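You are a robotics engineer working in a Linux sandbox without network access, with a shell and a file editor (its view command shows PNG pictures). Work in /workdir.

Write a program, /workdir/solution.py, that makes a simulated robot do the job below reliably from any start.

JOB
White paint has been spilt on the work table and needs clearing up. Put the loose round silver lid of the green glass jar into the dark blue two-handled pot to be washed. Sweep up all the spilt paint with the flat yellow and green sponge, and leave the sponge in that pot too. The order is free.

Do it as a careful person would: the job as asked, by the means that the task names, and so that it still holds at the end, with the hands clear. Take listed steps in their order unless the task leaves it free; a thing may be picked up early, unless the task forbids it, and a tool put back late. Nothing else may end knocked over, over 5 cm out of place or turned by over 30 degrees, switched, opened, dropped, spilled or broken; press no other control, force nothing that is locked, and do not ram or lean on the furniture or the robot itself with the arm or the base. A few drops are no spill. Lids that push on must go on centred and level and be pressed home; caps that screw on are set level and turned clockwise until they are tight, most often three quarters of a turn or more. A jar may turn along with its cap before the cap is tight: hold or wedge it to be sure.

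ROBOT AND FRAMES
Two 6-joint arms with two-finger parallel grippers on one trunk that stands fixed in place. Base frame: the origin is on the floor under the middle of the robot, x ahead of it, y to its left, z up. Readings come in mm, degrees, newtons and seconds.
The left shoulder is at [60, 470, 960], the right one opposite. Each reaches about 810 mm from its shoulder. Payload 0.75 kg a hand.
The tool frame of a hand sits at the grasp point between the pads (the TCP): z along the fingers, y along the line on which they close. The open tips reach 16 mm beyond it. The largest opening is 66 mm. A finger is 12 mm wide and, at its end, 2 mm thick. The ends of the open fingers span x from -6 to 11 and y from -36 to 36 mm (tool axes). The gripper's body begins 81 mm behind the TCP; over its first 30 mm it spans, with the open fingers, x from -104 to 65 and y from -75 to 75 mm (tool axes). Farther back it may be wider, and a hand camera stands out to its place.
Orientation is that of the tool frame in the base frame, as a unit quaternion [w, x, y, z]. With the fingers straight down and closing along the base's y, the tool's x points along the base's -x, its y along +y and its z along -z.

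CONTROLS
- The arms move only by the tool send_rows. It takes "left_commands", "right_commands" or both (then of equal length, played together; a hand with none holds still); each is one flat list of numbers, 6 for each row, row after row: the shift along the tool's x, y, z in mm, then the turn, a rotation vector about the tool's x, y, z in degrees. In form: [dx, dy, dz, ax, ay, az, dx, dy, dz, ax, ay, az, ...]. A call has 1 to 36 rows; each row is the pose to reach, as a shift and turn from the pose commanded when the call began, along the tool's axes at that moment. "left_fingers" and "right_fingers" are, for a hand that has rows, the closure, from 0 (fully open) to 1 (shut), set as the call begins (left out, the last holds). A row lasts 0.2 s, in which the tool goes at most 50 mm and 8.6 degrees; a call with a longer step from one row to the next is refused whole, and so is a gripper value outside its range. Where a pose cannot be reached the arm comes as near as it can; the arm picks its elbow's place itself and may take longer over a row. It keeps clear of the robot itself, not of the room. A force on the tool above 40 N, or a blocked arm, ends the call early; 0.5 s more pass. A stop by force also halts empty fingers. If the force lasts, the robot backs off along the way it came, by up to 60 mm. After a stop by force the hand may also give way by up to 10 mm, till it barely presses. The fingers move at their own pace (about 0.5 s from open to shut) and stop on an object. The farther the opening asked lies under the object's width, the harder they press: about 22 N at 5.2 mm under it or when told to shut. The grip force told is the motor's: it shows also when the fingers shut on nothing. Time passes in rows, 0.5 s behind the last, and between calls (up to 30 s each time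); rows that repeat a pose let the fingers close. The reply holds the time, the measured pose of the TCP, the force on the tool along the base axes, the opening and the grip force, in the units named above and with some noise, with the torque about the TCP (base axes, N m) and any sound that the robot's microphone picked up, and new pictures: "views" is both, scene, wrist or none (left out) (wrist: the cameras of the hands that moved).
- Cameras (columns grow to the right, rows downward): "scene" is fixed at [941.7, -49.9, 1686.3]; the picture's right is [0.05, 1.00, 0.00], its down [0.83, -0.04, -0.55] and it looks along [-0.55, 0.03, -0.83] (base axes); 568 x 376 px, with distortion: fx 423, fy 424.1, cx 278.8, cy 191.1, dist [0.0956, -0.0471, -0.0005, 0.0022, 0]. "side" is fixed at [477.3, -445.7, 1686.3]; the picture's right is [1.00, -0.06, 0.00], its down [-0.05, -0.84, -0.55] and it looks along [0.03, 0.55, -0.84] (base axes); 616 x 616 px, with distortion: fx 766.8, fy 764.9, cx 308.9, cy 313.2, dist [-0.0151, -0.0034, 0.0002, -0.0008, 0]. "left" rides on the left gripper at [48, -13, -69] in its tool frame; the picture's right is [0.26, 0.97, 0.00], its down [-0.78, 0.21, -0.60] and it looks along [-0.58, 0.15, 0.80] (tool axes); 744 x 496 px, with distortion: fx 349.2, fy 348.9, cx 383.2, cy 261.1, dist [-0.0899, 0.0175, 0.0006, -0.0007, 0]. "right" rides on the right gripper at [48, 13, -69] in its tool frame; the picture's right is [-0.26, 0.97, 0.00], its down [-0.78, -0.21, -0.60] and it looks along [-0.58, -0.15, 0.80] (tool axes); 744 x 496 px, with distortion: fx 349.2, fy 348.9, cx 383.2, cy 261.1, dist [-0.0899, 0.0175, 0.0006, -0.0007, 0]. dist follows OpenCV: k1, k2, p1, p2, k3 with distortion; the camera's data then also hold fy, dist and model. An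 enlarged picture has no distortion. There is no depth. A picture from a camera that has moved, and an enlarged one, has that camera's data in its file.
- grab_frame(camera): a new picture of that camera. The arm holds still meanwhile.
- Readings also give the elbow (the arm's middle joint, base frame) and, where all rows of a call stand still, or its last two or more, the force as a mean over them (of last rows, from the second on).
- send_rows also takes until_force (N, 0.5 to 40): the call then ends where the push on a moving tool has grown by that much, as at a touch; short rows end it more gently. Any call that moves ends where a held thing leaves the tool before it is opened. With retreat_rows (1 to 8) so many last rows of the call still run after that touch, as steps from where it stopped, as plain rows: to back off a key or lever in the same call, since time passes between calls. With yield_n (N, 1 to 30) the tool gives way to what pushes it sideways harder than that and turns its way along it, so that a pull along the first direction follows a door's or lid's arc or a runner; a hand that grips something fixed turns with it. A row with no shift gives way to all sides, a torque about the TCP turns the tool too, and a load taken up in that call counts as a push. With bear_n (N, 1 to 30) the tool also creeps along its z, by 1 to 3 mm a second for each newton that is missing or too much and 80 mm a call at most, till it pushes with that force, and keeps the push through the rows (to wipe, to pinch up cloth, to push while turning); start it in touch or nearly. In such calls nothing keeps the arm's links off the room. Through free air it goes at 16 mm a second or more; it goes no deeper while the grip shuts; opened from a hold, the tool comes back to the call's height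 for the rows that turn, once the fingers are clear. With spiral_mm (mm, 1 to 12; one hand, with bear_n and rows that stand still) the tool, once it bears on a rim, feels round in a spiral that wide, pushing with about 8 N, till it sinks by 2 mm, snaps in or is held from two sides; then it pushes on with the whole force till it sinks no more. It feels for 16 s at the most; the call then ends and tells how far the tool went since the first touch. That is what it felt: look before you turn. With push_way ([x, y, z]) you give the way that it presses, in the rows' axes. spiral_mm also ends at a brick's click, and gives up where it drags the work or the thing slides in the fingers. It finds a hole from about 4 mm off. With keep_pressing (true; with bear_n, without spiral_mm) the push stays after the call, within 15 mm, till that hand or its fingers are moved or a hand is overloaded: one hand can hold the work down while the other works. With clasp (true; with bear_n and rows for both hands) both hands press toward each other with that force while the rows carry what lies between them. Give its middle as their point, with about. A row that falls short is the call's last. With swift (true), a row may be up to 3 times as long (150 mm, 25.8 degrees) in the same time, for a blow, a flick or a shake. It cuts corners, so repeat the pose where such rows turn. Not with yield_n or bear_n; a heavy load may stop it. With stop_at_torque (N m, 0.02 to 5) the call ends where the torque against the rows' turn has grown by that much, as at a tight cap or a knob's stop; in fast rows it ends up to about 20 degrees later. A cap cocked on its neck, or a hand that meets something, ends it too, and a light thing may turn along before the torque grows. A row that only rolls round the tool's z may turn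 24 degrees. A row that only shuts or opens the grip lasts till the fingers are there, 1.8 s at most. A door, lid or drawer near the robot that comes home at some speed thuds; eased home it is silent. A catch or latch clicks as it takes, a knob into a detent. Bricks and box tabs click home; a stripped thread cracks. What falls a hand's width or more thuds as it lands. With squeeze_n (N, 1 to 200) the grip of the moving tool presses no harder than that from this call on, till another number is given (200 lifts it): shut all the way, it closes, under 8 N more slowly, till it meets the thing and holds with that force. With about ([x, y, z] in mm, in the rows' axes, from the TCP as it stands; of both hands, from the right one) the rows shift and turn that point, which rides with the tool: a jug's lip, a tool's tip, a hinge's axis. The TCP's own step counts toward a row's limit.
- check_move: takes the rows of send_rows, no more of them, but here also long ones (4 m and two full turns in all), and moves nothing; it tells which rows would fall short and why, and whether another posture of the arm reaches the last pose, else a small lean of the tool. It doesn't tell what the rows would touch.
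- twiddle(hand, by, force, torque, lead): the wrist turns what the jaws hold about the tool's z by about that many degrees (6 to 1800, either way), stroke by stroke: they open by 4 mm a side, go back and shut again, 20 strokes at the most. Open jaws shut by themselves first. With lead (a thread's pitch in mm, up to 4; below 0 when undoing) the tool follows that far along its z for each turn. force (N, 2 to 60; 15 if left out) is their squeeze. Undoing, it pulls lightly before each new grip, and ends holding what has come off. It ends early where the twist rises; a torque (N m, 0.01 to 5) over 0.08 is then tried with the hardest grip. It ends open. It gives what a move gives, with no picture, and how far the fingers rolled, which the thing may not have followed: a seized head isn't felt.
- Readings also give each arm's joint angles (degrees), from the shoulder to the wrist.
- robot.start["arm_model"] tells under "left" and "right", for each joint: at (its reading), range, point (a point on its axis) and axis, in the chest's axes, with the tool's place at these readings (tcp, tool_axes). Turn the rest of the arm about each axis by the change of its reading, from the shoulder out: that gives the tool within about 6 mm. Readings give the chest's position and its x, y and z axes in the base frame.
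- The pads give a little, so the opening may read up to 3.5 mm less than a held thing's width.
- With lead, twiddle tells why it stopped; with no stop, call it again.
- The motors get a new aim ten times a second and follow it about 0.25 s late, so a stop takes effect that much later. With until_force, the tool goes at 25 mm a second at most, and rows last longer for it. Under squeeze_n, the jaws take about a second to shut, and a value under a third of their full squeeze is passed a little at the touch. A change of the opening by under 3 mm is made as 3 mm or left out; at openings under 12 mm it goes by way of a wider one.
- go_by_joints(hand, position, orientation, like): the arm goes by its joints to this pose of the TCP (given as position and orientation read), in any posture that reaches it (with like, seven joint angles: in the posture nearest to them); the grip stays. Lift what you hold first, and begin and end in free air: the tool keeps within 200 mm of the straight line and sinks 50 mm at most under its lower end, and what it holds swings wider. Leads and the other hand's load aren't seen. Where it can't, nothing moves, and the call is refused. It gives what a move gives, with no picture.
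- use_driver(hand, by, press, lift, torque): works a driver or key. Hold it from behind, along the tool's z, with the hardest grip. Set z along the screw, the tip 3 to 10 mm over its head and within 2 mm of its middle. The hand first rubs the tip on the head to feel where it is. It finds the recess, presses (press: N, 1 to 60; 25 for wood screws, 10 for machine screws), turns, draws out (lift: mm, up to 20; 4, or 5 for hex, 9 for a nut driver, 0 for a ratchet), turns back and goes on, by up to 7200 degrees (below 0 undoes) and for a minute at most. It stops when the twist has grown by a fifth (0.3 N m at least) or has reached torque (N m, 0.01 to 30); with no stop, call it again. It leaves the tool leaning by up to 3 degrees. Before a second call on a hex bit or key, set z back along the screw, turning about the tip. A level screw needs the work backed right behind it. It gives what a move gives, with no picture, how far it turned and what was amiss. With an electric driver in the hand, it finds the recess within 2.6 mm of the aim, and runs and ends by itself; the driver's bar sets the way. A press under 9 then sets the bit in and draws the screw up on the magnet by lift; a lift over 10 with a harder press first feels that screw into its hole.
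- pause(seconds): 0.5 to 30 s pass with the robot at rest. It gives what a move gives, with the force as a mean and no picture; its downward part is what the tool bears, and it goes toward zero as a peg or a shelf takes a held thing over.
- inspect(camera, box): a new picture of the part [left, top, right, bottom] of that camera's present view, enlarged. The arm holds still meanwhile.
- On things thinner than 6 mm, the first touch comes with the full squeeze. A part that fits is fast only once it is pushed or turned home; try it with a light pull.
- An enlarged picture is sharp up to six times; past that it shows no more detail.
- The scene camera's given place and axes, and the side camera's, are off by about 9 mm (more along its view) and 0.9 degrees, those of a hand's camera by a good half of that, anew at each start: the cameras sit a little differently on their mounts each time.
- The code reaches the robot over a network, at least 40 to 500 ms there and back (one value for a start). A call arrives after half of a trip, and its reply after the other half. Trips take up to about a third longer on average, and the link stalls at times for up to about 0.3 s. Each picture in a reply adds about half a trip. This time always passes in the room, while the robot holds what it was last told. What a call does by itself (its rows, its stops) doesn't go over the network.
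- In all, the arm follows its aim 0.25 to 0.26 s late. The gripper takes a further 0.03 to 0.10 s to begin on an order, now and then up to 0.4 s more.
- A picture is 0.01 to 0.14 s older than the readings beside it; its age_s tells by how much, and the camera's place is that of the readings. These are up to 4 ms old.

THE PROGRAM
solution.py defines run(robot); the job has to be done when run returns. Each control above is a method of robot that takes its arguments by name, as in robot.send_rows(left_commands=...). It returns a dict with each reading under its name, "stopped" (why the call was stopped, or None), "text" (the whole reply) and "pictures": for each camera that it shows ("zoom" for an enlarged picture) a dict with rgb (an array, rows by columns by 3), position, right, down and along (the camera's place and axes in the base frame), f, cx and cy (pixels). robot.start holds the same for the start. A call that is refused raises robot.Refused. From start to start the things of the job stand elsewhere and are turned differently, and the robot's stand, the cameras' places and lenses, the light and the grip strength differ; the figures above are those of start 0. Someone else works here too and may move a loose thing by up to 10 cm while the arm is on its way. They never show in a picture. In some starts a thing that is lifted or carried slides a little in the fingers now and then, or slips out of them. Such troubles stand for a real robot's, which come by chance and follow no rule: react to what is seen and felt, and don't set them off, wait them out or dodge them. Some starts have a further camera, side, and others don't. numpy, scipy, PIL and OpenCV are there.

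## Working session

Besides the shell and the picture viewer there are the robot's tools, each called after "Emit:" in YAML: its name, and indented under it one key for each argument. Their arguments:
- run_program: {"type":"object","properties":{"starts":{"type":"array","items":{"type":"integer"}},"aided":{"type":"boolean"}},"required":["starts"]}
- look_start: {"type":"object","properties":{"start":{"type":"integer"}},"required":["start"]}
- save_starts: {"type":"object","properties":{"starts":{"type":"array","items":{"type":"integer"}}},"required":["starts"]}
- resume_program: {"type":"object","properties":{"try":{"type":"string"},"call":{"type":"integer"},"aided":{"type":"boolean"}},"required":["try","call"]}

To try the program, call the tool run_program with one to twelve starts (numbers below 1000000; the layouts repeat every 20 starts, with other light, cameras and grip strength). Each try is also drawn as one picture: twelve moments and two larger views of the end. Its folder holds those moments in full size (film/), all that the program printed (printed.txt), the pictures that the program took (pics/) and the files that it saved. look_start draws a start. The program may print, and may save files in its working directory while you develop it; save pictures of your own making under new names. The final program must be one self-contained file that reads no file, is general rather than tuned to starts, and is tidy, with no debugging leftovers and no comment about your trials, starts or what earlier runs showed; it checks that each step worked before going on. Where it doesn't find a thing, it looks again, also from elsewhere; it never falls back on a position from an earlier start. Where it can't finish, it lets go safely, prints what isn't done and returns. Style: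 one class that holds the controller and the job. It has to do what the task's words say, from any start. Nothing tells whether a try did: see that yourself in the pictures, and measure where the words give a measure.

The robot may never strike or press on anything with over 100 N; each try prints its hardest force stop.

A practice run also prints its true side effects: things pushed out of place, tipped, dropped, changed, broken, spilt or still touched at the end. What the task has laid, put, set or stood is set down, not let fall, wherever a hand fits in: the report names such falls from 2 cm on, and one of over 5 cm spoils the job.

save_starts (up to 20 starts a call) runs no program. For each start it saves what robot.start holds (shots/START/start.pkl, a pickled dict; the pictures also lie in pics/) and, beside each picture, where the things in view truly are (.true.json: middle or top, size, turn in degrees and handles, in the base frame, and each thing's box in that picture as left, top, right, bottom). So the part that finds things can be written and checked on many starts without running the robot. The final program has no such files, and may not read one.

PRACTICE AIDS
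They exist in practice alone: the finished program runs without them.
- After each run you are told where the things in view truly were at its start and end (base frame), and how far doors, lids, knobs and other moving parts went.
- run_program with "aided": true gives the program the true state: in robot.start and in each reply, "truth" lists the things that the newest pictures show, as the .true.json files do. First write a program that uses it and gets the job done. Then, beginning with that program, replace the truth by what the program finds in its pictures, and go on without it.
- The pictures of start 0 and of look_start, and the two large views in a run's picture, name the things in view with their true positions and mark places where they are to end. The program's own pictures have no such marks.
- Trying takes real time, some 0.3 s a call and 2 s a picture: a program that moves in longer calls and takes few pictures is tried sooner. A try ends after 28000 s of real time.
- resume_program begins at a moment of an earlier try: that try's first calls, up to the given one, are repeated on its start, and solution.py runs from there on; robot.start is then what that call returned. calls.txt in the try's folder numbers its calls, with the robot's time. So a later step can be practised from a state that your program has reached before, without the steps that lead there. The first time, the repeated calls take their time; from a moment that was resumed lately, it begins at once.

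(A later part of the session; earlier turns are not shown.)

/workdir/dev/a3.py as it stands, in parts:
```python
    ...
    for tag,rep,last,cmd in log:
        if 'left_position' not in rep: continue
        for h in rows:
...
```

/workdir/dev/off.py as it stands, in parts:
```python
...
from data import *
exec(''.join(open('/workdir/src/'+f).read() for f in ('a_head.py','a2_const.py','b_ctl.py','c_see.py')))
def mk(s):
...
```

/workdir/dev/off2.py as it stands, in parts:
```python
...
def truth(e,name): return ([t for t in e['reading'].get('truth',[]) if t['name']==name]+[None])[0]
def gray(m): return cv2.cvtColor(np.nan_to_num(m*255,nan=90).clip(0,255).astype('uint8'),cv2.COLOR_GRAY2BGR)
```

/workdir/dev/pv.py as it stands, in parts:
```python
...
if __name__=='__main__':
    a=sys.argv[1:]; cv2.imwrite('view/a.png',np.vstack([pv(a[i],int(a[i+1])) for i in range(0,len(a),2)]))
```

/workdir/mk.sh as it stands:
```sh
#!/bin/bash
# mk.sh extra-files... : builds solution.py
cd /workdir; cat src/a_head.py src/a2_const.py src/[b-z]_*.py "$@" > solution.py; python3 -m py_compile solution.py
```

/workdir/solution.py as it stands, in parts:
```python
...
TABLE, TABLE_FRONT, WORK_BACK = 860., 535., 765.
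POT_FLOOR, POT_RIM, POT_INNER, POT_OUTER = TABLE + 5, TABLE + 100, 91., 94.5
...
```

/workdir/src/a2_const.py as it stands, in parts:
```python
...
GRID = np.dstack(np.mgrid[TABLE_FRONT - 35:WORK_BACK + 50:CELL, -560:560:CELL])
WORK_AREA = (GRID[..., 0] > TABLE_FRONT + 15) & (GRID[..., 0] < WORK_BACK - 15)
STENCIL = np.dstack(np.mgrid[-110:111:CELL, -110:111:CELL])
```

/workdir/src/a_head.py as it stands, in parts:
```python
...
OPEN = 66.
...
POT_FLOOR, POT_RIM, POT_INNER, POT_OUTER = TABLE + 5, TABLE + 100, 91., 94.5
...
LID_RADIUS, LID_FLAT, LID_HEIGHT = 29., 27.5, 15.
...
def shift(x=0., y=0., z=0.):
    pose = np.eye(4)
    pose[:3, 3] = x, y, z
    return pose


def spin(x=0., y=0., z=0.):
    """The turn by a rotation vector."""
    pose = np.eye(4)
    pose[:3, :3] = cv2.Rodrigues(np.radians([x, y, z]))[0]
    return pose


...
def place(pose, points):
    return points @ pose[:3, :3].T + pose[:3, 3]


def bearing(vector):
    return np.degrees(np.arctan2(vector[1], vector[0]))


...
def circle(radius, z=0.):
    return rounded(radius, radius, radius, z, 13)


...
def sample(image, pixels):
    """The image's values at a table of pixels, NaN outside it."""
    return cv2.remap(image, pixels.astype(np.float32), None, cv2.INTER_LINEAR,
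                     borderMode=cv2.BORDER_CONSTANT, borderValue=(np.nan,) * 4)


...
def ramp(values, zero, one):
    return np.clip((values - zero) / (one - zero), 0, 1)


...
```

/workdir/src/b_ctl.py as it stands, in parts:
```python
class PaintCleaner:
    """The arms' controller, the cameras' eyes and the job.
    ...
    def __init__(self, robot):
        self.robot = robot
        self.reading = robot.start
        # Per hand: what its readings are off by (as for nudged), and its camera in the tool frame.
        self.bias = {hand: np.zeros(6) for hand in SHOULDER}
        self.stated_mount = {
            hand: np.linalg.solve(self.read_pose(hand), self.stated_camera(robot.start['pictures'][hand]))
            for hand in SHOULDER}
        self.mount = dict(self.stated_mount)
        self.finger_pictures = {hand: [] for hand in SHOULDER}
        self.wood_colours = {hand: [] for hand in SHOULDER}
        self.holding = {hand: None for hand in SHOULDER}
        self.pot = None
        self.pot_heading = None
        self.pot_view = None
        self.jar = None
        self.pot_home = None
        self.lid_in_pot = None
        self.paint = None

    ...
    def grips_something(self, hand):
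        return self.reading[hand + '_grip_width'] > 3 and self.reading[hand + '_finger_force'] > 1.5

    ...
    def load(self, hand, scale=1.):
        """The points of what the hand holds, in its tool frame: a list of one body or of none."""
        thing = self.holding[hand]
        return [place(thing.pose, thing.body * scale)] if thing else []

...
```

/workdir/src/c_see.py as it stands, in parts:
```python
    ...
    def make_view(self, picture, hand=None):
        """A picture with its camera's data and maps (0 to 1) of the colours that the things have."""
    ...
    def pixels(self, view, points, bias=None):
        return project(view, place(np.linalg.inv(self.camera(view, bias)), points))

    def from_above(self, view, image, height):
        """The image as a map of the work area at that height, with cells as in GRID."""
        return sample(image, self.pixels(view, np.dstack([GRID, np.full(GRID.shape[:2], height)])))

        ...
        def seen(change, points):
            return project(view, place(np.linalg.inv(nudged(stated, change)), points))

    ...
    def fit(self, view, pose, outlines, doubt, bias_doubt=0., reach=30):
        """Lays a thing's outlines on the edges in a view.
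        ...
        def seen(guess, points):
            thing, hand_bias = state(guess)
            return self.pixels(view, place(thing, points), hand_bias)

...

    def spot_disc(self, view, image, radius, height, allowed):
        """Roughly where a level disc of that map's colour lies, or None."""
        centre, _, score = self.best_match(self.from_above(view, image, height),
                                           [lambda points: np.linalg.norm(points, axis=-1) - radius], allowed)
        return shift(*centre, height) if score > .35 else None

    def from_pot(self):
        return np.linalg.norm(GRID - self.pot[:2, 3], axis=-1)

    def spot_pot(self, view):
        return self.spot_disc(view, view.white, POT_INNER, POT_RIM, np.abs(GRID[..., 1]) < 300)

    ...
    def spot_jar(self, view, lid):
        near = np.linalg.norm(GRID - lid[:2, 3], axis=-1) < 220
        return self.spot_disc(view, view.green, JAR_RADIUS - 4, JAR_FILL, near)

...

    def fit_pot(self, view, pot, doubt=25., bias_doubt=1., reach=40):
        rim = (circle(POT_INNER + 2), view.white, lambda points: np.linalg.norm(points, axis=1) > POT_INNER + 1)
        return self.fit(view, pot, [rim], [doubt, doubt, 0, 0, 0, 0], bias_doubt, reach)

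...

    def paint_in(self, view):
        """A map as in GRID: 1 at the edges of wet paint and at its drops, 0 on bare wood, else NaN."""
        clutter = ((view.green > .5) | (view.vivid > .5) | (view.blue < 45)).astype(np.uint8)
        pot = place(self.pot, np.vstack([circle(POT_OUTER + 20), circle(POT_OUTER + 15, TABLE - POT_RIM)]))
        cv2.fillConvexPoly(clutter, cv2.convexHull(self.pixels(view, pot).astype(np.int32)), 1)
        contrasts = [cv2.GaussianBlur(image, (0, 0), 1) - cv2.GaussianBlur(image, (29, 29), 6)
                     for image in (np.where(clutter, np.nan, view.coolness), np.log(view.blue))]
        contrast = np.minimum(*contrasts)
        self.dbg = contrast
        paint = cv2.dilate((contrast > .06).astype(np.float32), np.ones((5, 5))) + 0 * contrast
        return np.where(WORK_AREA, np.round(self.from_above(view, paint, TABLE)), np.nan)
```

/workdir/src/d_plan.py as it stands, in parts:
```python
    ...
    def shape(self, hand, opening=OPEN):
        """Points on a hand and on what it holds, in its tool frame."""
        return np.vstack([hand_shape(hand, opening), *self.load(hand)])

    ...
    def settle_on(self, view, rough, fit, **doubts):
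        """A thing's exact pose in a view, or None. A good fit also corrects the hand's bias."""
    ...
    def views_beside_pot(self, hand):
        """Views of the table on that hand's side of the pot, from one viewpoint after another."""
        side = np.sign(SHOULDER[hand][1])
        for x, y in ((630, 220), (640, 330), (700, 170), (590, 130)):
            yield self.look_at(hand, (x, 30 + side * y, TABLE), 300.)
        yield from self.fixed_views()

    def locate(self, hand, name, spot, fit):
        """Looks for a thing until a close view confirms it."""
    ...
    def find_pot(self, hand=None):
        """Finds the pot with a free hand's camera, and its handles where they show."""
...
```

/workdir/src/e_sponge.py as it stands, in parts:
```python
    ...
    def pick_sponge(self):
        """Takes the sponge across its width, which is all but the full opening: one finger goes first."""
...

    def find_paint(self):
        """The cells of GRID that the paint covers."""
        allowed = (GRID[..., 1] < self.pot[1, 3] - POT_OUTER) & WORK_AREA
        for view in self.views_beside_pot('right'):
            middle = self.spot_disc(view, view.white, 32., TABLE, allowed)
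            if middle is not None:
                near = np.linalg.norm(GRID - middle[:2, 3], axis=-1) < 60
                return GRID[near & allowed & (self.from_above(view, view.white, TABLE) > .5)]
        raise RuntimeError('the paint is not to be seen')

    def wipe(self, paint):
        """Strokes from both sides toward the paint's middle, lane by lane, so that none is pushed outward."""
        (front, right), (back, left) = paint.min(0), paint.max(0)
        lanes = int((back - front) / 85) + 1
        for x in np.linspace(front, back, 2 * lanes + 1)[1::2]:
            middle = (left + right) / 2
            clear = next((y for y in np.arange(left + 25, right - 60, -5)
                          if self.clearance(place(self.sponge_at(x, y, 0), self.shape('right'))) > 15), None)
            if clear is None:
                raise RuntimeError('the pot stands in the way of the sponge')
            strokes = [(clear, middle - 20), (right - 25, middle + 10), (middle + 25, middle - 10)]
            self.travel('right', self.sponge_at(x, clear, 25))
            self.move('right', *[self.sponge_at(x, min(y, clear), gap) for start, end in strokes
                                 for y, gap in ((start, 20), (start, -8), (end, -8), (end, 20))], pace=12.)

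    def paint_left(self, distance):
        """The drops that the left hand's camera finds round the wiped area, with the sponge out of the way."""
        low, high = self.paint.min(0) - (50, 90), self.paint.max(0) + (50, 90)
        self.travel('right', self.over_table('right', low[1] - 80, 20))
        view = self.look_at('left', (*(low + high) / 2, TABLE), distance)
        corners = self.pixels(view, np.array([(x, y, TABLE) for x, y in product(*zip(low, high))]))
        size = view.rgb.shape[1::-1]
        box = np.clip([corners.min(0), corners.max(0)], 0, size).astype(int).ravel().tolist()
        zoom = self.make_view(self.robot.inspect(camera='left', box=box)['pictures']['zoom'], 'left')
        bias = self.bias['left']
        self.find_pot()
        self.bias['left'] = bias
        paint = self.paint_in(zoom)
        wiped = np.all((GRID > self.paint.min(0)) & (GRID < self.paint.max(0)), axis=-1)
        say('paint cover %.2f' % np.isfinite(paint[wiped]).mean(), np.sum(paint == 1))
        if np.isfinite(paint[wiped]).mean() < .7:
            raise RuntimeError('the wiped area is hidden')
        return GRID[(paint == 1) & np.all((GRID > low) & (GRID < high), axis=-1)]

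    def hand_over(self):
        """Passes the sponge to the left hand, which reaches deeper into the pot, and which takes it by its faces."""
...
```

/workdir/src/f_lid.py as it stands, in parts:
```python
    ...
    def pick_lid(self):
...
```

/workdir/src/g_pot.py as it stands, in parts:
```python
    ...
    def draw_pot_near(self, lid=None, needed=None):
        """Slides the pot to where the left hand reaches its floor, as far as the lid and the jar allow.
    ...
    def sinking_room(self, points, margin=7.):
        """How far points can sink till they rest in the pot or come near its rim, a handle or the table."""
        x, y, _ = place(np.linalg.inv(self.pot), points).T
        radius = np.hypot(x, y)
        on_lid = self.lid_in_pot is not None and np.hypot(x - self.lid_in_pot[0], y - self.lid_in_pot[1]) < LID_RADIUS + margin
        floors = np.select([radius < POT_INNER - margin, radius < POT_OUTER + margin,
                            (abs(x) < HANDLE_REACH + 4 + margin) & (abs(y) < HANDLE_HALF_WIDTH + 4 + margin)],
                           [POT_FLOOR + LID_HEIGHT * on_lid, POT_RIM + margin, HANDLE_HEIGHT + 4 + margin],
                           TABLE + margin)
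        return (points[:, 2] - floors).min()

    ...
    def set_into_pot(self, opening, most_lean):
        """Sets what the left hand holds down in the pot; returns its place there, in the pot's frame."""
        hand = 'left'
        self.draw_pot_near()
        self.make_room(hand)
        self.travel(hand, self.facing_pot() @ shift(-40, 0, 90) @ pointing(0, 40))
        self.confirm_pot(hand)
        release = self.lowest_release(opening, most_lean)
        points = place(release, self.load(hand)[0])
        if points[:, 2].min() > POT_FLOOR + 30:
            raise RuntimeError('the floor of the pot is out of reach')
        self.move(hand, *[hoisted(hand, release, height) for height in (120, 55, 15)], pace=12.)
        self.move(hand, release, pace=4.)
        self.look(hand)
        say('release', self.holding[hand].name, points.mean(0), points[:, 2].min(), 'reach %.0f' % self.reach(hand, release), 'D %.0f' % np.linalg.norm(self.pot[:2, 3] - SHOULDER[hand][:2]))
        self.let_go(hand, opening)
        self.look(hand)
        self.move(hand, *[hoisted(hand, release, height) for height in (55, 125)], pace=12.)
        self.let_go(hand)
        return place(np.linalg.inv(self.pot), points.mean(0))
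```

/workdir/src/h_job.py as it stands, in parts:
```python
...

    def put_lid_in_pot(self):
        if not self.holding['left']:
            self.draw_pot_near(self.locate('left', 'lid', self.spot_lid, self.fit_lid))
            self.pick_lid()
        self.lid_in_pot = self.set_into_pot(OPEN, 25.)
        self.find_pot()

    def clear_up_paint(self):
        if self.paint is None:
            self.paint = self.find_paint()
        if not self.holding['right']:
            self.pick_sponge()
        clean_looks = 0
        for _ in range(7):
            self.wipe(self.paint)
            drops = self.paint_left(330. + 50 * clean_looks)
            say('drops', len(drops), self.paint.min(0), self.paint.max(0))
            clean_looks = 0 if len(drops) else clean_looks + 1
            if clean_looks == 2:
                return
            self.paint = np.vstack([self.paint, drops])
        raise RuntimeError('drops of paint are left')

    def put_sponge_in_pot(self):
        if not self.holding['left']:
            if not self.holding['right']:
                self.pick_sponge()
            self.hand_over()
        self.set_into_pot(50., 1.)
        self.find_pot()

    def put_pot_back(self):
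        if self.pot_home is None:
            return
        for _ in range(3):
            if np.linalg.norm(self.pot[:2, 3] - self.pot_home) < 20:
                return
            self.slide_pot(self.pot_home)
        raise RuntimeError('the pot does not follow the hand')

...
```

```bash
cd /workdir; python3 - <<'E'
from dev.ed import *
cut('e_sponge.py','    def find_paint','    def wipe','''    def find_paint(self):
        for view in self.views_beside_pot('right'):
            paint = self.spot_paint(view)
            if paint is not None:
                return paint
        raise RuntimeError('the paint is not to be seen')

''')
sub('c_see.py','''    def fit_pot''','''    def spot_paint(self, view):
        """The cells of GRID that the pool of paint covers, or None."""
        allowed = WORK_AREA & (GRID[..., 1] < self.pot[1, 3] - POT_OUTER)
        coolness = self.from_above(view, view.coolness, TABLE)[allowed]
        wood = np.median(np.r_[coolness[np.isfinite(coolness)], 0])
        paint = view.white * ramp(view.coolness - wood, .03, .15)
        pool = self.spot_disc(view, paint, 32., TABLE, allowed, .45)
        if pool is None:
            return None
        near = np.linalg.norm(GRID - pool[:2, 3], axis=-1) < 60
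        return GRID[near & allowed & (self.from_above(view, paint, TABLE) > .5)]

    def fit_pot''')
sub('c_see.py','height, allowed):','height, allowed, least_score=.35):')
sub('c_see.py','score > .35 else','score > least_score else')
E
cat > dev/t_paint.py <<'E'
from dev.off2 import *
def test(c,v,tag):
    o=c.best_match; R=[]
    def bm(im,sh,al):
        r=o(im,sh,al); R.append((r[2],o(im,sh,al&(np.linalg.norm(GRID-r[0],axis=-1)>70)))); return r
    c.best_match=bm; P=c.spot_paint(v)
    print(tag,'%.2f second %.2f'%(R[0][0],R[0][1][2]),R[0][1][0],*(() if P is None else (P.min(0),P.max(0))))
for r in sorted(glob.glob('runs/02*/log.pkl')):
    r=r.split('/')[1]; l=load(r)
    k=[i for i,e in enumerate(l) if e['hand']=='right' and e['reading']['right_position'][1]<-200]
    if k: test(*at(l[k[0]]),r)
for s in range(20):
    S=pickle.load(open('shots/%d/start.pkl'%s,'rb')); c=PaintCleaner(SimpleNamespace(start=S)); v=c.make_view(S['pictures']['scene']); c.pot=c.spot_pot(v); test(c,v,s)
E
python3 -m dev.t_paint
cat > dev/t_lay.py <<'E'
from dev.off2 import *
import json
say=print
class Stop(Exception): pass
for s in range(20):
    t={}
    for f in glob.glob('shots/%d/pics/*.true.json'%s):
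        d=json.load(open(f)); d=d if isinstance(d,list) else d.get('things',d)
        for x in d: t[x['name']]=x
    S=pickle.load(open('shots/%d/start.pkl'%s,'rb')); c=PaintCleaner(SimpleNamespace(start=S))
    p=t['enamel dye pot']; c.pot=shift(*p['centre'][:2],POT_RIM)@spin(z=(p['yaw']+90)%180-90); lid=shift(*t['jar lid']['centre'])
    c.jar=c.spot_jar(c.make_view(S['pictures']['scene']),lid)
    C=np.array(t['sponge']['corners']); e=[C[1]-C[0],C[2]-C[1]]; e=max(e,key=lambda v:np.linalg.norm(v[:2])); h=(bearing(e)+50)%180-50
    sp=shift(*t['sponge']['centre'])@spin(z=h); out=[]
    def slide(g): c.pot=shift(*g-c.pot[:2,3])@c.pot; out.append(g)
    c.slide_pot=slide; c.draw_pot_near(lid); out.append('|'); c.draw_pot_near(); out.append('|')
    c.locate=lambda *a: sp
    def trav(*a): raise Stop
    c.travel=trav
    import dev.off2 as m; m.say=lambda *a: out.extend(np.round(x) for x in a[1:])
    try: c.pick_sponge()
    except Stop: pass
    print(s,sp[:2,3],'%.0f'%h,'jar',None if c.jar is None else c.jar[:2,3],*out)
E
python3 -m dev.t_lay
```

```text
020_start30 0.81 second 0.41 [ 574. -366.] [ 576. -282.] [ 640. -200.]
021_start21 0.81 second 0.32 [ 576. -388.] [ 574. -230.] [ 638. -146.]
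021_start23 0.82 second 0.26 [ 582. -398.] [ 576. -194.] [ 640. -116.]
021_start24 0.77 second 0.33 [ 576. -394.] [ 576. -218.] [ 638. -134.]
021_start25 0.80 second 0.26 [ 584. -398.] [ 584. -234.] [ 650. -152.]
021_start26 0.80 second 0.21 [ 572. -380.] [ 576. -224.] [ 642. -140.]
021_start28 0.81 second 0.12 [ 574. -390.] [ 580. -232.] [ 646. -150.]
0 0.79 second 0.12 [568. -64.] [ 582. -264.] [ 648. -180.]
1 0.79 second 0.35 [594. -40.] [ 588. -222.] [ 652. -132.]
2 0.77 second 0.08 [552. -36.] [ 560. -224.] [ 628. -140.]
3 0.78 second 0.33 [556.  20.] [ 572. -184.] [638. -94.]
4 0.74 second 0.29 [576. -40.] [ 554. -250.] [ 624. -162.]
5 0.81 second 0.02 [578. -74.] [ 598. -230.] [ 662. -148.]
6 0.80 second 0.02 [744. -98.] [ 580. -214.] [ 646. -130.]
7 0.76 second 0.32 [568. -28.] [ 580. -230.] [ 648. -146.]
8 0.80 second 0.33 [600. -42.] [ 590. -218.] [ 656. -134.]
9 0.77 second 0.09 [ 714. -390.] [ 582. -232.] [ 650. -146.]
10 0.78 second 0.11 [ 616. -122.] [ 616. -284.] [ 684. -198.]
11 0.78 second 0.34 [568. -60.] [ 596. -236.] [ 660. -158.]
12 0.77 second 0.03 [576. -66.] [ 578. -232.] [ 646. -148.]
13 0.78 second 0.11 [572. -40.] [ 566. -242.] [ 634. -158.]
14 0.78 second 0.01 [748. -74.] [ 584. -220.] [ 652. -136.]
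15 0.80 second 0.05 [674. -30.] [ 606. -226.] [ 670. -144.]
16 0.76 second 0.33 [ 682. -126.] [ 578. -244.] [ 644. -158.]
17 0.77 second 0.33 [634. -42.] [ 568. -238.] [ 636. -150.]
18 0.77 second 0.33 [570. -60.] [ 570. -238.] [ 638. -148.]
19 0.79 second 0.02 [ 746. -264.] [ 586. -236.] [ 652. -154.]
0 [ 600. -140.] 0 jar [718. 226.] [590.  32.] | [590.  97.] | [ 0 24  0] 0.0 [ 70. 104.]
1 [632. -85.] -13 jar None [590.  80.] | | [606. 125.] [ 0 50  4] 0.0 [34. 53.]
2 [600. -90.] 0 jar [666. 418.] [590.  79.] | | [590. 104.] [ 0 30  0] 0.0 [31. 62.]
3 [586. -32.] 15 jar [684. 308.] [606. 125.] | | [ 0 32  0] 0.0 [32. 46.]
4 [600. -90.] 0 jar [732. 348.] [590.  80.] | | [590. 105.] [ 0 30  0] 0.0 [32. 63.]
5 [600. -90.] 0 jar None [590.  80.] | | [590. 105.] [ 0 30  0] 0.0 [32. 63.]
6 [638. -85.] 10 jar [598. 448.] [590.  80.] | | [590. 100.] [ 0 36  0] 0.0 [28. 58.]
7 [600. -90.] 0 jar [694. 394.] [590.  82.] | | [590. 102.] [ 0 30  0] 0.0 [29. 60.]
8 [600. -90.] 0 jar [634. 324.] [590.  81.] | | [590. 101.] [ 0 30  0] 0.0 [28. 59.]
9 [642. -82.] -1 jar [730. 350.] [590.  80.] | | [598. 115.] [ 0 44  0] 0.0 [28. 57.]
10 [ 641. -144.] -3 jar None [590.  29.] | [590.  99.] | [ 0 30  0] 0.0 [ 69. 103.]
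11 [600. -90.] 0 jar None [590.  80.] | | [590. 105.] [ 0 30  0] 0.0 [32. 63.]
12 [595. -82.] -6 jar [612. 404.] [590.  78.] | | [598. 113.] [ 0 34  0] 0.0 [31. 62.]
13 [661. -83.] 7 jar [648. 364.] [590.  80.] | | [590. 110.] [ 0 44  0] 0.0 [32. 61.]
14 [573. -84.] -6 jar None [590.  80.] | | [590. 105.] [ 0 26  0] 0.0 [28. 59.]
15 [613. -88.] 3 jar [672. 398.] [590.  80.] | | [590. 105.] [ 0 32  0] 0.0 [30. 61.]
16 [594. -79.] -4 jar [628. 306.] [590.  80.] | | [598. 110.] [ 0 34  0] 0.0 [28. 58.]
17 [600. -90.] 0 jar [610. 360.] [590.  80.] | | [590. 105.] [ 0 30  0] 0.0 [32. 63.]
18 [600. -90.] 0 jar [604. 410.] [590.  80.] | | [590. 105.] [ 0 30  0] 0.0 [32. 63.]
19 [600. -90.] 0 jar [606. 402.] [590.  78.] | | [590. 103.] [ 0 30  0] 0.0 [30. 61.]
```

```bash
cd /workdir; cat > dev/t_in.py <<'E'
from dev.off2 import *
ims=[]
for r in sorted(glob.glob('runs/02[01]*/log.pkl')):
    r=r.split('/')[1]; l=load(r); seen={}
    for k,e in enumerate(l):
        if e['hand']!='left' or e['pot'] is None or e['holding']['left'] or 'dist' not in e['pic']: continue
        p=e['reading']['left_position']
        if p[2]<1055 or p[0]>540 or not 40<p[1]<200: continue
        u=truth(e,'jar lid'); t=truth(e,'enamel dye pot'); s=truth(e,'sponge')
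        if t is None: continue
        inn=lambda u: u is not None and np.hypot(*np.subtract(u['centre'],t['centre'])[:2])<90
        key=(inn(u),inn(s))
        if key in seen: continue
        seen[key]=k; c,v=at(e); P=c.settle_on(v,c.spot_pot(v),c.fit_pot,bias_doubt=2.)
        if P is None: continue
        G=np.dstack([STENCIL+P[:2,3],np.full(STENCIL.shape[:2],POT_FLOOR+LID_HEIGHT)])
        im=np.nan_to_num(sample(v.rgb,c.pixels(v,G)))[:,:,::-1].astype('uint8'); im=cv2.resize(im,None,fx=2.5,fy=2.5)
        cv2.putText(im,'%s %d'%(r[-2:],k),(2,14),0,.5,(0,0,255)); ims.append((key,im))
ims=[i for _,i in sorted(ims,key=lambda x:x[0])]
while len(ims)%6: ims.append(ims[0]*0)
cv2.imwrite('view/a.png',np.vstack([np.hstack(ims[i:i+6]) for i in range(0,len(ims),6)]))
E
python3 -m dev.t_in; ./mk.sh dev/dbg.py
```

```text
(no output)
```

View /workdir/view/a.png

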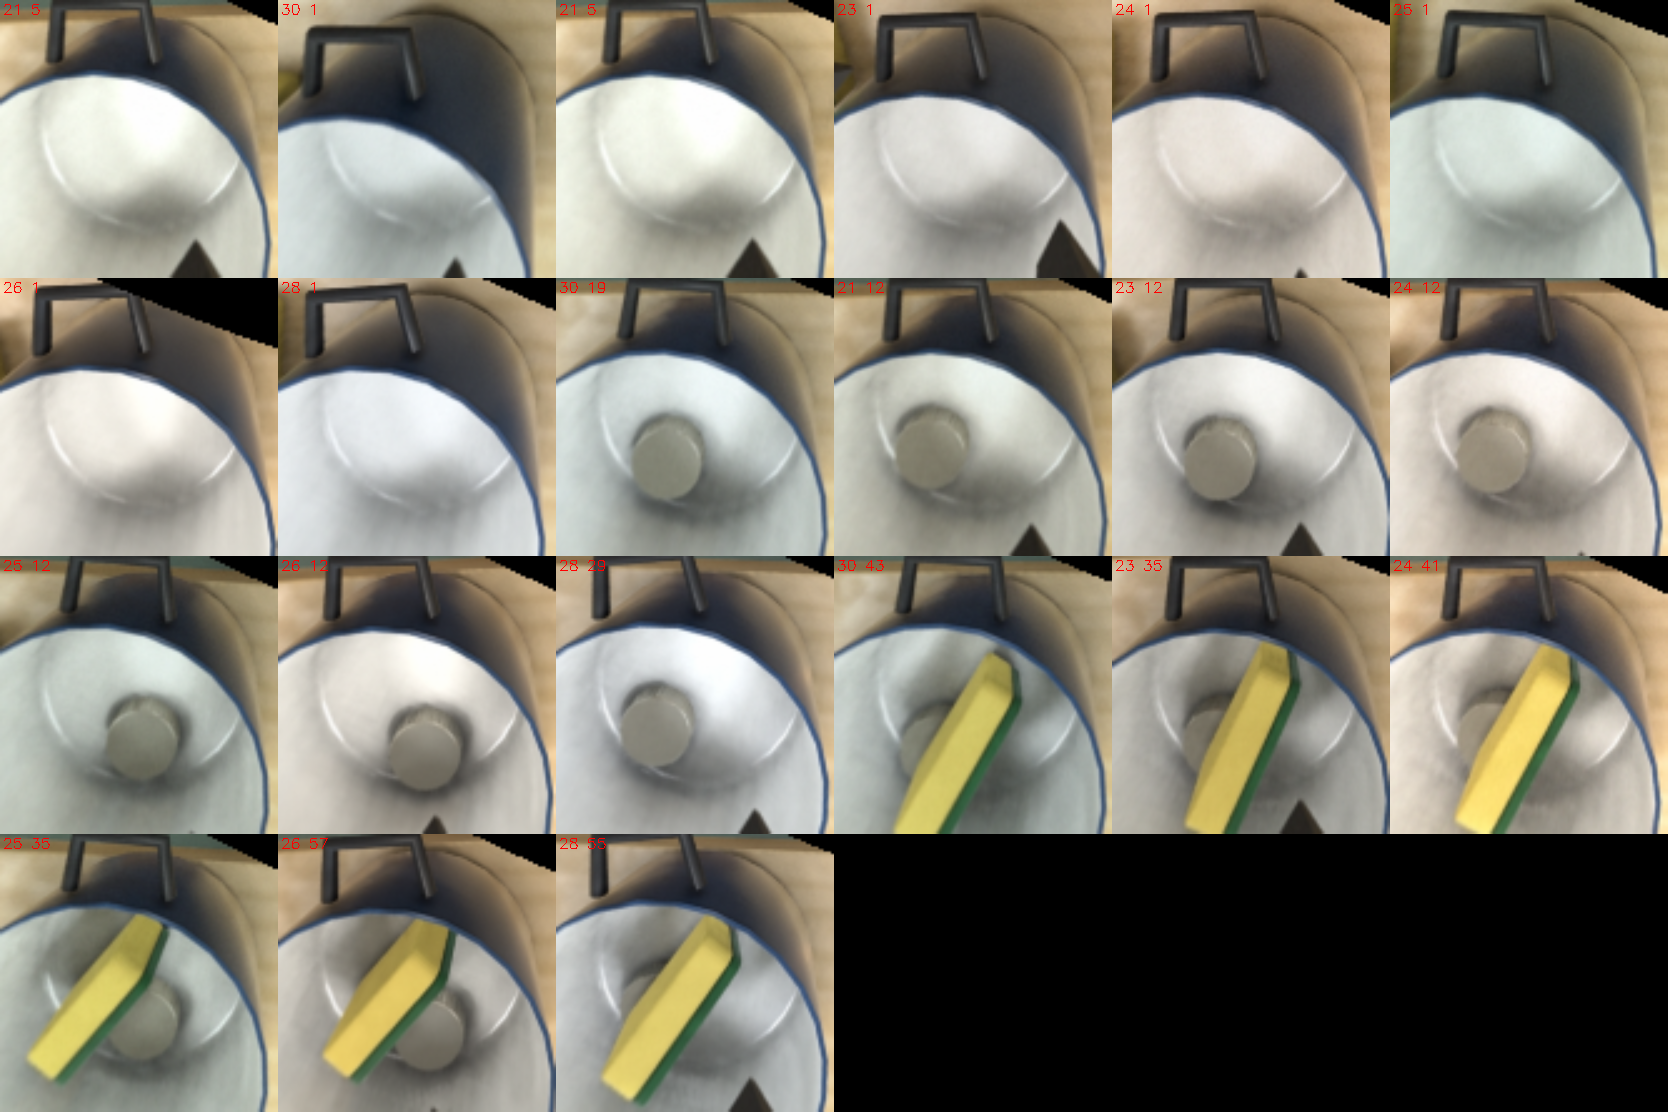

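```bash
cd /workdir; python3 - <<'E'
from dev.ed import *
sub('c_see.py','''    def paint_in(''','''    def within_pot(self, image):
        """A map of the newest view of the pot, with NaN outside the pot's opening."""
        rim = self.pixels(self.pot_view, place(self.pot, circle(POT_INNER - 6)))
        return cv2.fillConvexPoly(np.full_like(image, np.nan), rim.astype(np.int32), 0.) + image

    def lid_in_pot(self):
        """The pose of the lid, a dim disc with a sharp edge on the pot's floor, or None."""
        darkness = -np.log(self.within_pot(self.pot_view.blue))
        dim = ramp(darkness - np.nanmedian(darkness), .1, .5)
        rough = self.spot_disc(self.pot_view, dim, LID_FLAT, POT_FLOOR + LID_HEIGHT, self.from_pot() < POT_INNER - 20)
        if rough is None:
            return None
        lid, _, share = self.fit(self.pot_view, rough, [(circle(LID_FLAT), 2 * darkness, None)], [6, 6, 0, 0, 0, 0], reach=6)
        return lid if share > .4 else None

    def sponge_in_pot(self):
        return np.nanmean(self.within_pot(np.maximum(self.pot_view.vivid, self.pot_view.green))) > .08

    def paint_in(''')
sub('e_sponge.py','''        bias = self.bias['left']
        self.find_pot()
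        self.bias['left'] = bias
''','''        self.find_pot()
''')
sub('b_ctl.py','self.lid_in_pot = None','self.lid_spot = None')
sub('g_pot.py',"        on_lid = self.lid_in_pot is not None and np.hypot(x - self.lid_in_pot[0], y - self.lid_in_pot[1]) < LID_RADIUS + margin\n",
"        on_lid = self.lid_spot is not None and np.hypot(x - self.lid_spot[0], y - self.lid_spot[1]) < LID_RADIUS + margin\n")
sub('g_pot.py','''; returns its place there, in the pot's frame."""''','''."""''')
sub('g_pot.py','''        return place(np.linalg.inv(self.pot), points.mean(0))
''','''        self.find_pot()
''')
cut('h_job.py','    def put_lid_in_pot','    def clear_up','''    def put_lid_in_pot(self):
        if self.lid_in_pot() is None:
            if not self.holding['left']:
                self.draw_pot_near(self.locate('left', 'lid', self.spot_lid, self.fit_lid))
                self.pick_lid()
            self.set_into_pot(OPEN, 25.)
        lid = self.lid_in_pot()
        if lid is None:
            raise RuntimeError('the lid does not show in the pot')
        self.lid_spot = np.linalg.solve(self.pot, lid)[:2, 3]

''')
cut('h_job.py','    def put_sponge_in_pot','    def put_pot_back','''    def put_sponge_in_pot(self):
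        if self.sponge_in_pot():
            return
        if not self.holding['left']:
            if not self.holding['right']:
                self.pick_sponge()
            self.hand_over()
        self.set_into_pot(50., 1.)
        if not self.sponge_in_pot():
            raise RuntimeError('the sponge does not show in the pot')

''')
E
cat > dev/t_in2.py <<'E'
from dev.off2 import *
import collections
R=collections.defaultdict(list)
for r in sorted(sum((glob.glob('runs/%s*/log.pkl'%p) for p in sys.argv[1:]),[])):
    r=r.split('/')[1]; l=load(r)
    for k,e in enumerate(l):
        h=e['hand']
        if not h or e['pot'] is None or e['holding'][h] or 'dist' not in e['pic']: continue
        p=e['reading'][h+'_position']
        if p[2]<1020 or p[0]>540 or not -100<p[1]<200 or e['reading'][h+'_grip_width']<60: continue
        u=truth(e,'jar lid'); t=truth(e,'enamel dye pot'); s=truth(e,'sponge')
        if t is None: continue
        inn=lambda u: u is not None and np.hypot(*np.subtract(u['centre'],t['centre'])[:2])<90
        c,v=at(e); P=c.settle_on(v,c.spot_pot(v),c.fit_pot,bias_doubt=2.)
        if P is None: continue
        c.pot=P; c.pot_view=v; q=[0,0]
        o=c.fit; ob=c.best_match
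        def f(*a,**kw): x=o(*a,**kw); q[1]=x[2]; return x
        def b(*a,**kw): x=ob(*a,**kw); q[0]=x[2]; return x
        c.fit=f; c.best_match=b; L=c.lid_in_pot()
        sp=np.nanmean(c.within_pot(np.maximum(v.vivid,v.green)))
        R[(inn(u),inn(s))].append((q[0],q[1],sp,r,k,h))
for key,x in R.items():
    a=np.array([y[:3] for y in x])*100; print(key,len(x),'min',a.min(0),'max',a.max(0),'worst',[x[np.argmin(a[:,1]) if key[0] else np.argmax(a[:,1])][3:]],[x[np.argmax(a[:,2])][3:]])
E
python3 -m dev.t_in2 017 018 019 02; ./mk.sh dev/dbg.py
```

```text
(np.False_, np.False_) 36 min [20.1  0.   6. ] max [58.2 10.8 35.1] worst [('018_start21', 5, 'left')] [('021_start25', 1, 'left')]
(np.True_, np.False_) 57 min [28.2  0.   4.3] max [52.9 47.5 33.9] worst [('021_start21', 35, 'left')] [('021_start25', 27, 'left')]
(np.True_, np.True_) 13 min [34.7  0.  16.8] max [53.4 35.6 41.9] worst [('021_start24', 43, 'left')] [('021_start25', 37, 'left')]
```

```bash
cd /workdir; cat > dev/t_in3.py <<'E'
from dev.off2 import *
ims=[]
for r,k in (('021_start21',35),('021_start21',12),('021_start25',12),('021_start28',29),('021_start21',5)):
    l=load(r); c,v=at(l[k]); c.pot=c.settle_on(v,c.spot_pot(v),c.fit_pot,bias_doubt=2.); c.pot_view=v
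    d=-np.log(c.within_pot(v.blue)); dim=ramp(d-np.nanmedian(d),.1,.5)
    img=np.ascontiguousarray(l[k]['pic']['rgb'][:,:,::-1]).copy()
    t=truth(l[k],'jar lid'); rough=c.spot_disc(v,dim,LID_FLAT,880,c.from_pot()<71,.1); print(t['centre'],rough[:3,3],c.pot[:2,3])
    img=cv2.resize(img,None,fx=2,fy=2)
    for x in c.pixels(v,place(rough,circle(27.5))): cv2.circle(img,tuple(np.round(2*x).astype(int).tolist()),1,(0,0,255),-1)
    ims.append(np.vstack([img[200:650,550:1150],cv2.resize(gray(dim),None,fx=2,fy=2)[200:650,550:1150]]))
cv2.imwrite('view/a.png',cv2.resize(np.hstack(ims),None,fx=.6,fy=.6,interpolation=cv2.INTER_AREA))
E
python3 -m dev.t_in3
```

```text
[642.0, 65.0, 871.0] [646.  66. 880.] [609.4  99.7]
[625.0, 39.0, 871.0] [604.  44. 880.] [590.9  78.3]
[631.0, 76.0, 871.0] [648.  96. 880.] [582.7  72.5]
[629.0, 68.0, 871.0] [602.  68. 880.] [588.6 101.6]
[590.0, 230.0, 867.0] [656.  92. 880.] [590.7  78.6]
```

View /workdir/view/a.png

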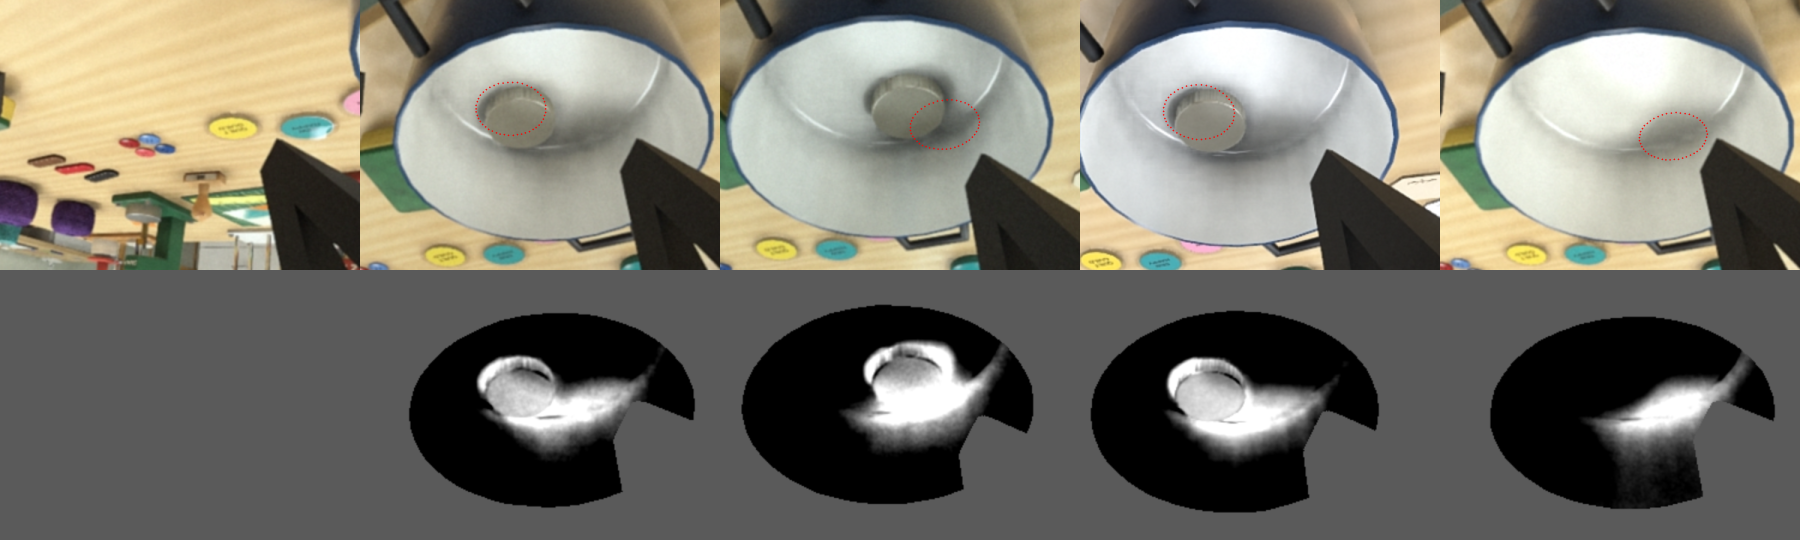

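```bash
cd /workdir; cat > dev/t_in3.py <<'E'
from dev.off2 import *
ims=[]
for r,k in (('021_start21',12),('021_start25',12),('021_start28',29),('021_start26',12),('021_start24',12),('021_start21',5),('021_start26',5)):
    l=load(r); c,v=at(l[k]); c.pot=c.settle_on(v,c.spot_pot(v),c.fit_pot,bias_doubt=2.); c.pot_view=v
    d=-np.log(c.within_pot(v.blue)); w=-c.within_pot(v.coolness); w=cv2.GaussianBlur(w,(0,0),1)
    g=np.hypot(*np.gradient(d))
    ims.append(np.vstack([gray(m)[100:325,275:575] for m in (ramp(w-np.nanmedian(w),0,.12),ramp(g,.015,.04))]))
cv2.imwrite('view/a.png',np.hstack(ims))
E
python3 -m dev.t_in3
```

```text
(no output)
```

View /workdir/view/a.png

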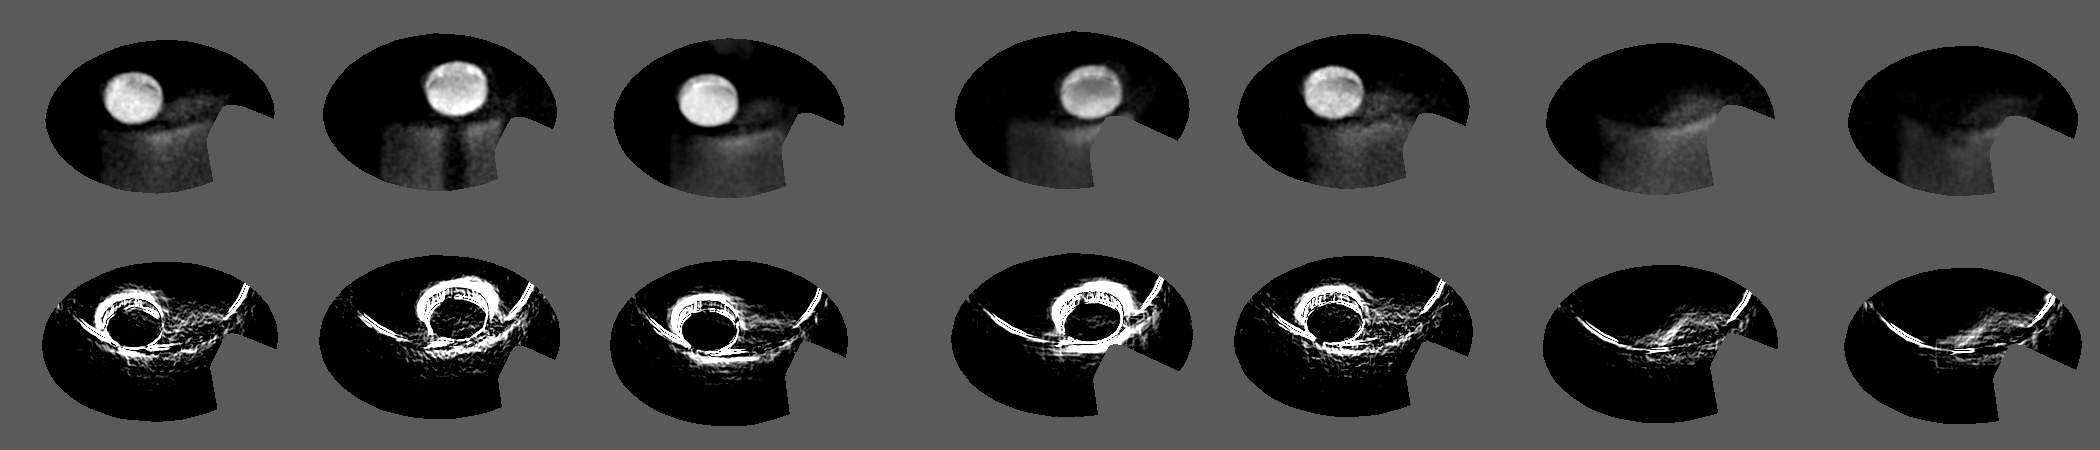

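```bash
cd /workdir; python3 - <<'E'
from dev.ed import *
cut('c_see.py','    def lid_in_pot','    def paint_in','''    def lid_in_pot(self):
        """The pose of the lid, which is warmer in colour than the pot's enamel, or None."""
        coolness = self.within_pot(self.pot_view.coolness)
        warm = ramp(np.nanmedian(coolness) - coolness, .02, .08)
        return self.spot_disc(self.pot_view, warm, LID_RADIUS + 2, POT_FLOOR + LID_HEIGHT / 2,
                              self.from_pot() < POT_INNER - 20, .45)

    def sponge_in_pot(self):
        return np.nanmean(ramp(self.within_pot(np.maximum(self.pot_view.vivid, self.pot_view.green)), .6, .8)) > .04

''')
s=open('dev/t_in2.py').read()
s=s.replace("np.nanmean(c.within_pot(np.maximum(v.vivid,v.green)))","np.nanmean(ramp(c.within_pot(np.maximum(v.vivid,v.green)),.6,.8))").replace('a[:,1]','a[:,0]').replace("not -100<p[1]<200","not (40 if h=='left' else -100)<p[1]<200")
open('dev/t_in2.py','w').write(s)
E
python3 -m dev.t_in2 017 018 019 02; ./mk.sh dev/dbg.py
```

```text
(np.False_, np.False_) 36 min [0. 0. 0.] max [10.8  0.   0. ] worst [('021_start24', 5, 'left')] [('017_start21', 1, 'left')]
(np.True_, np.False_) 43 min [82.5  0.   0. ] max [99.5  0.   0. ] worst [('021_start26', 12, 'left')] [('019_start30', 22, 'left')]
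(np.True_, np.True_) 12 min [51.   0.   4.2] max [58.9  0.   9.4] worst [('021_start24', 43, 'left')] [('021_start26', 57, 'left')]
```

```bash
cd /workdir; python3 - <<'E'
from dev.ed import *
sub('c_see.py','.6, .8)) > .04','.4, .6)) > .025')
s=open('dev/t_in2.py').read().replace('.6,.8','.4,.6'); open('dev/t_in2.py','w').write(s)
E
python3 -m dev.t_in2 02; ./mk.sh dev/dbg.py
```

```text
(np.False_, np.False_) 23 min [0. 0. 0.] max [10.8  0.   0. ] worst [('021_start24', 5, 'left')] [('021_start25', 1, 'left')]
(np.True_, np.False_) 42 min [82.5  0.   0. ] max [99.5  0.   0. ] worst [('021_start26', 12, 'left')] [('021_start25', 23, 'left')]
(np.True_, np.True_) 12 min [51.   0.  16.5] max [58.9  0.  19.6] worst [('021_start24', 43, 'left')] [('021_start23', 35, 'left')]
```

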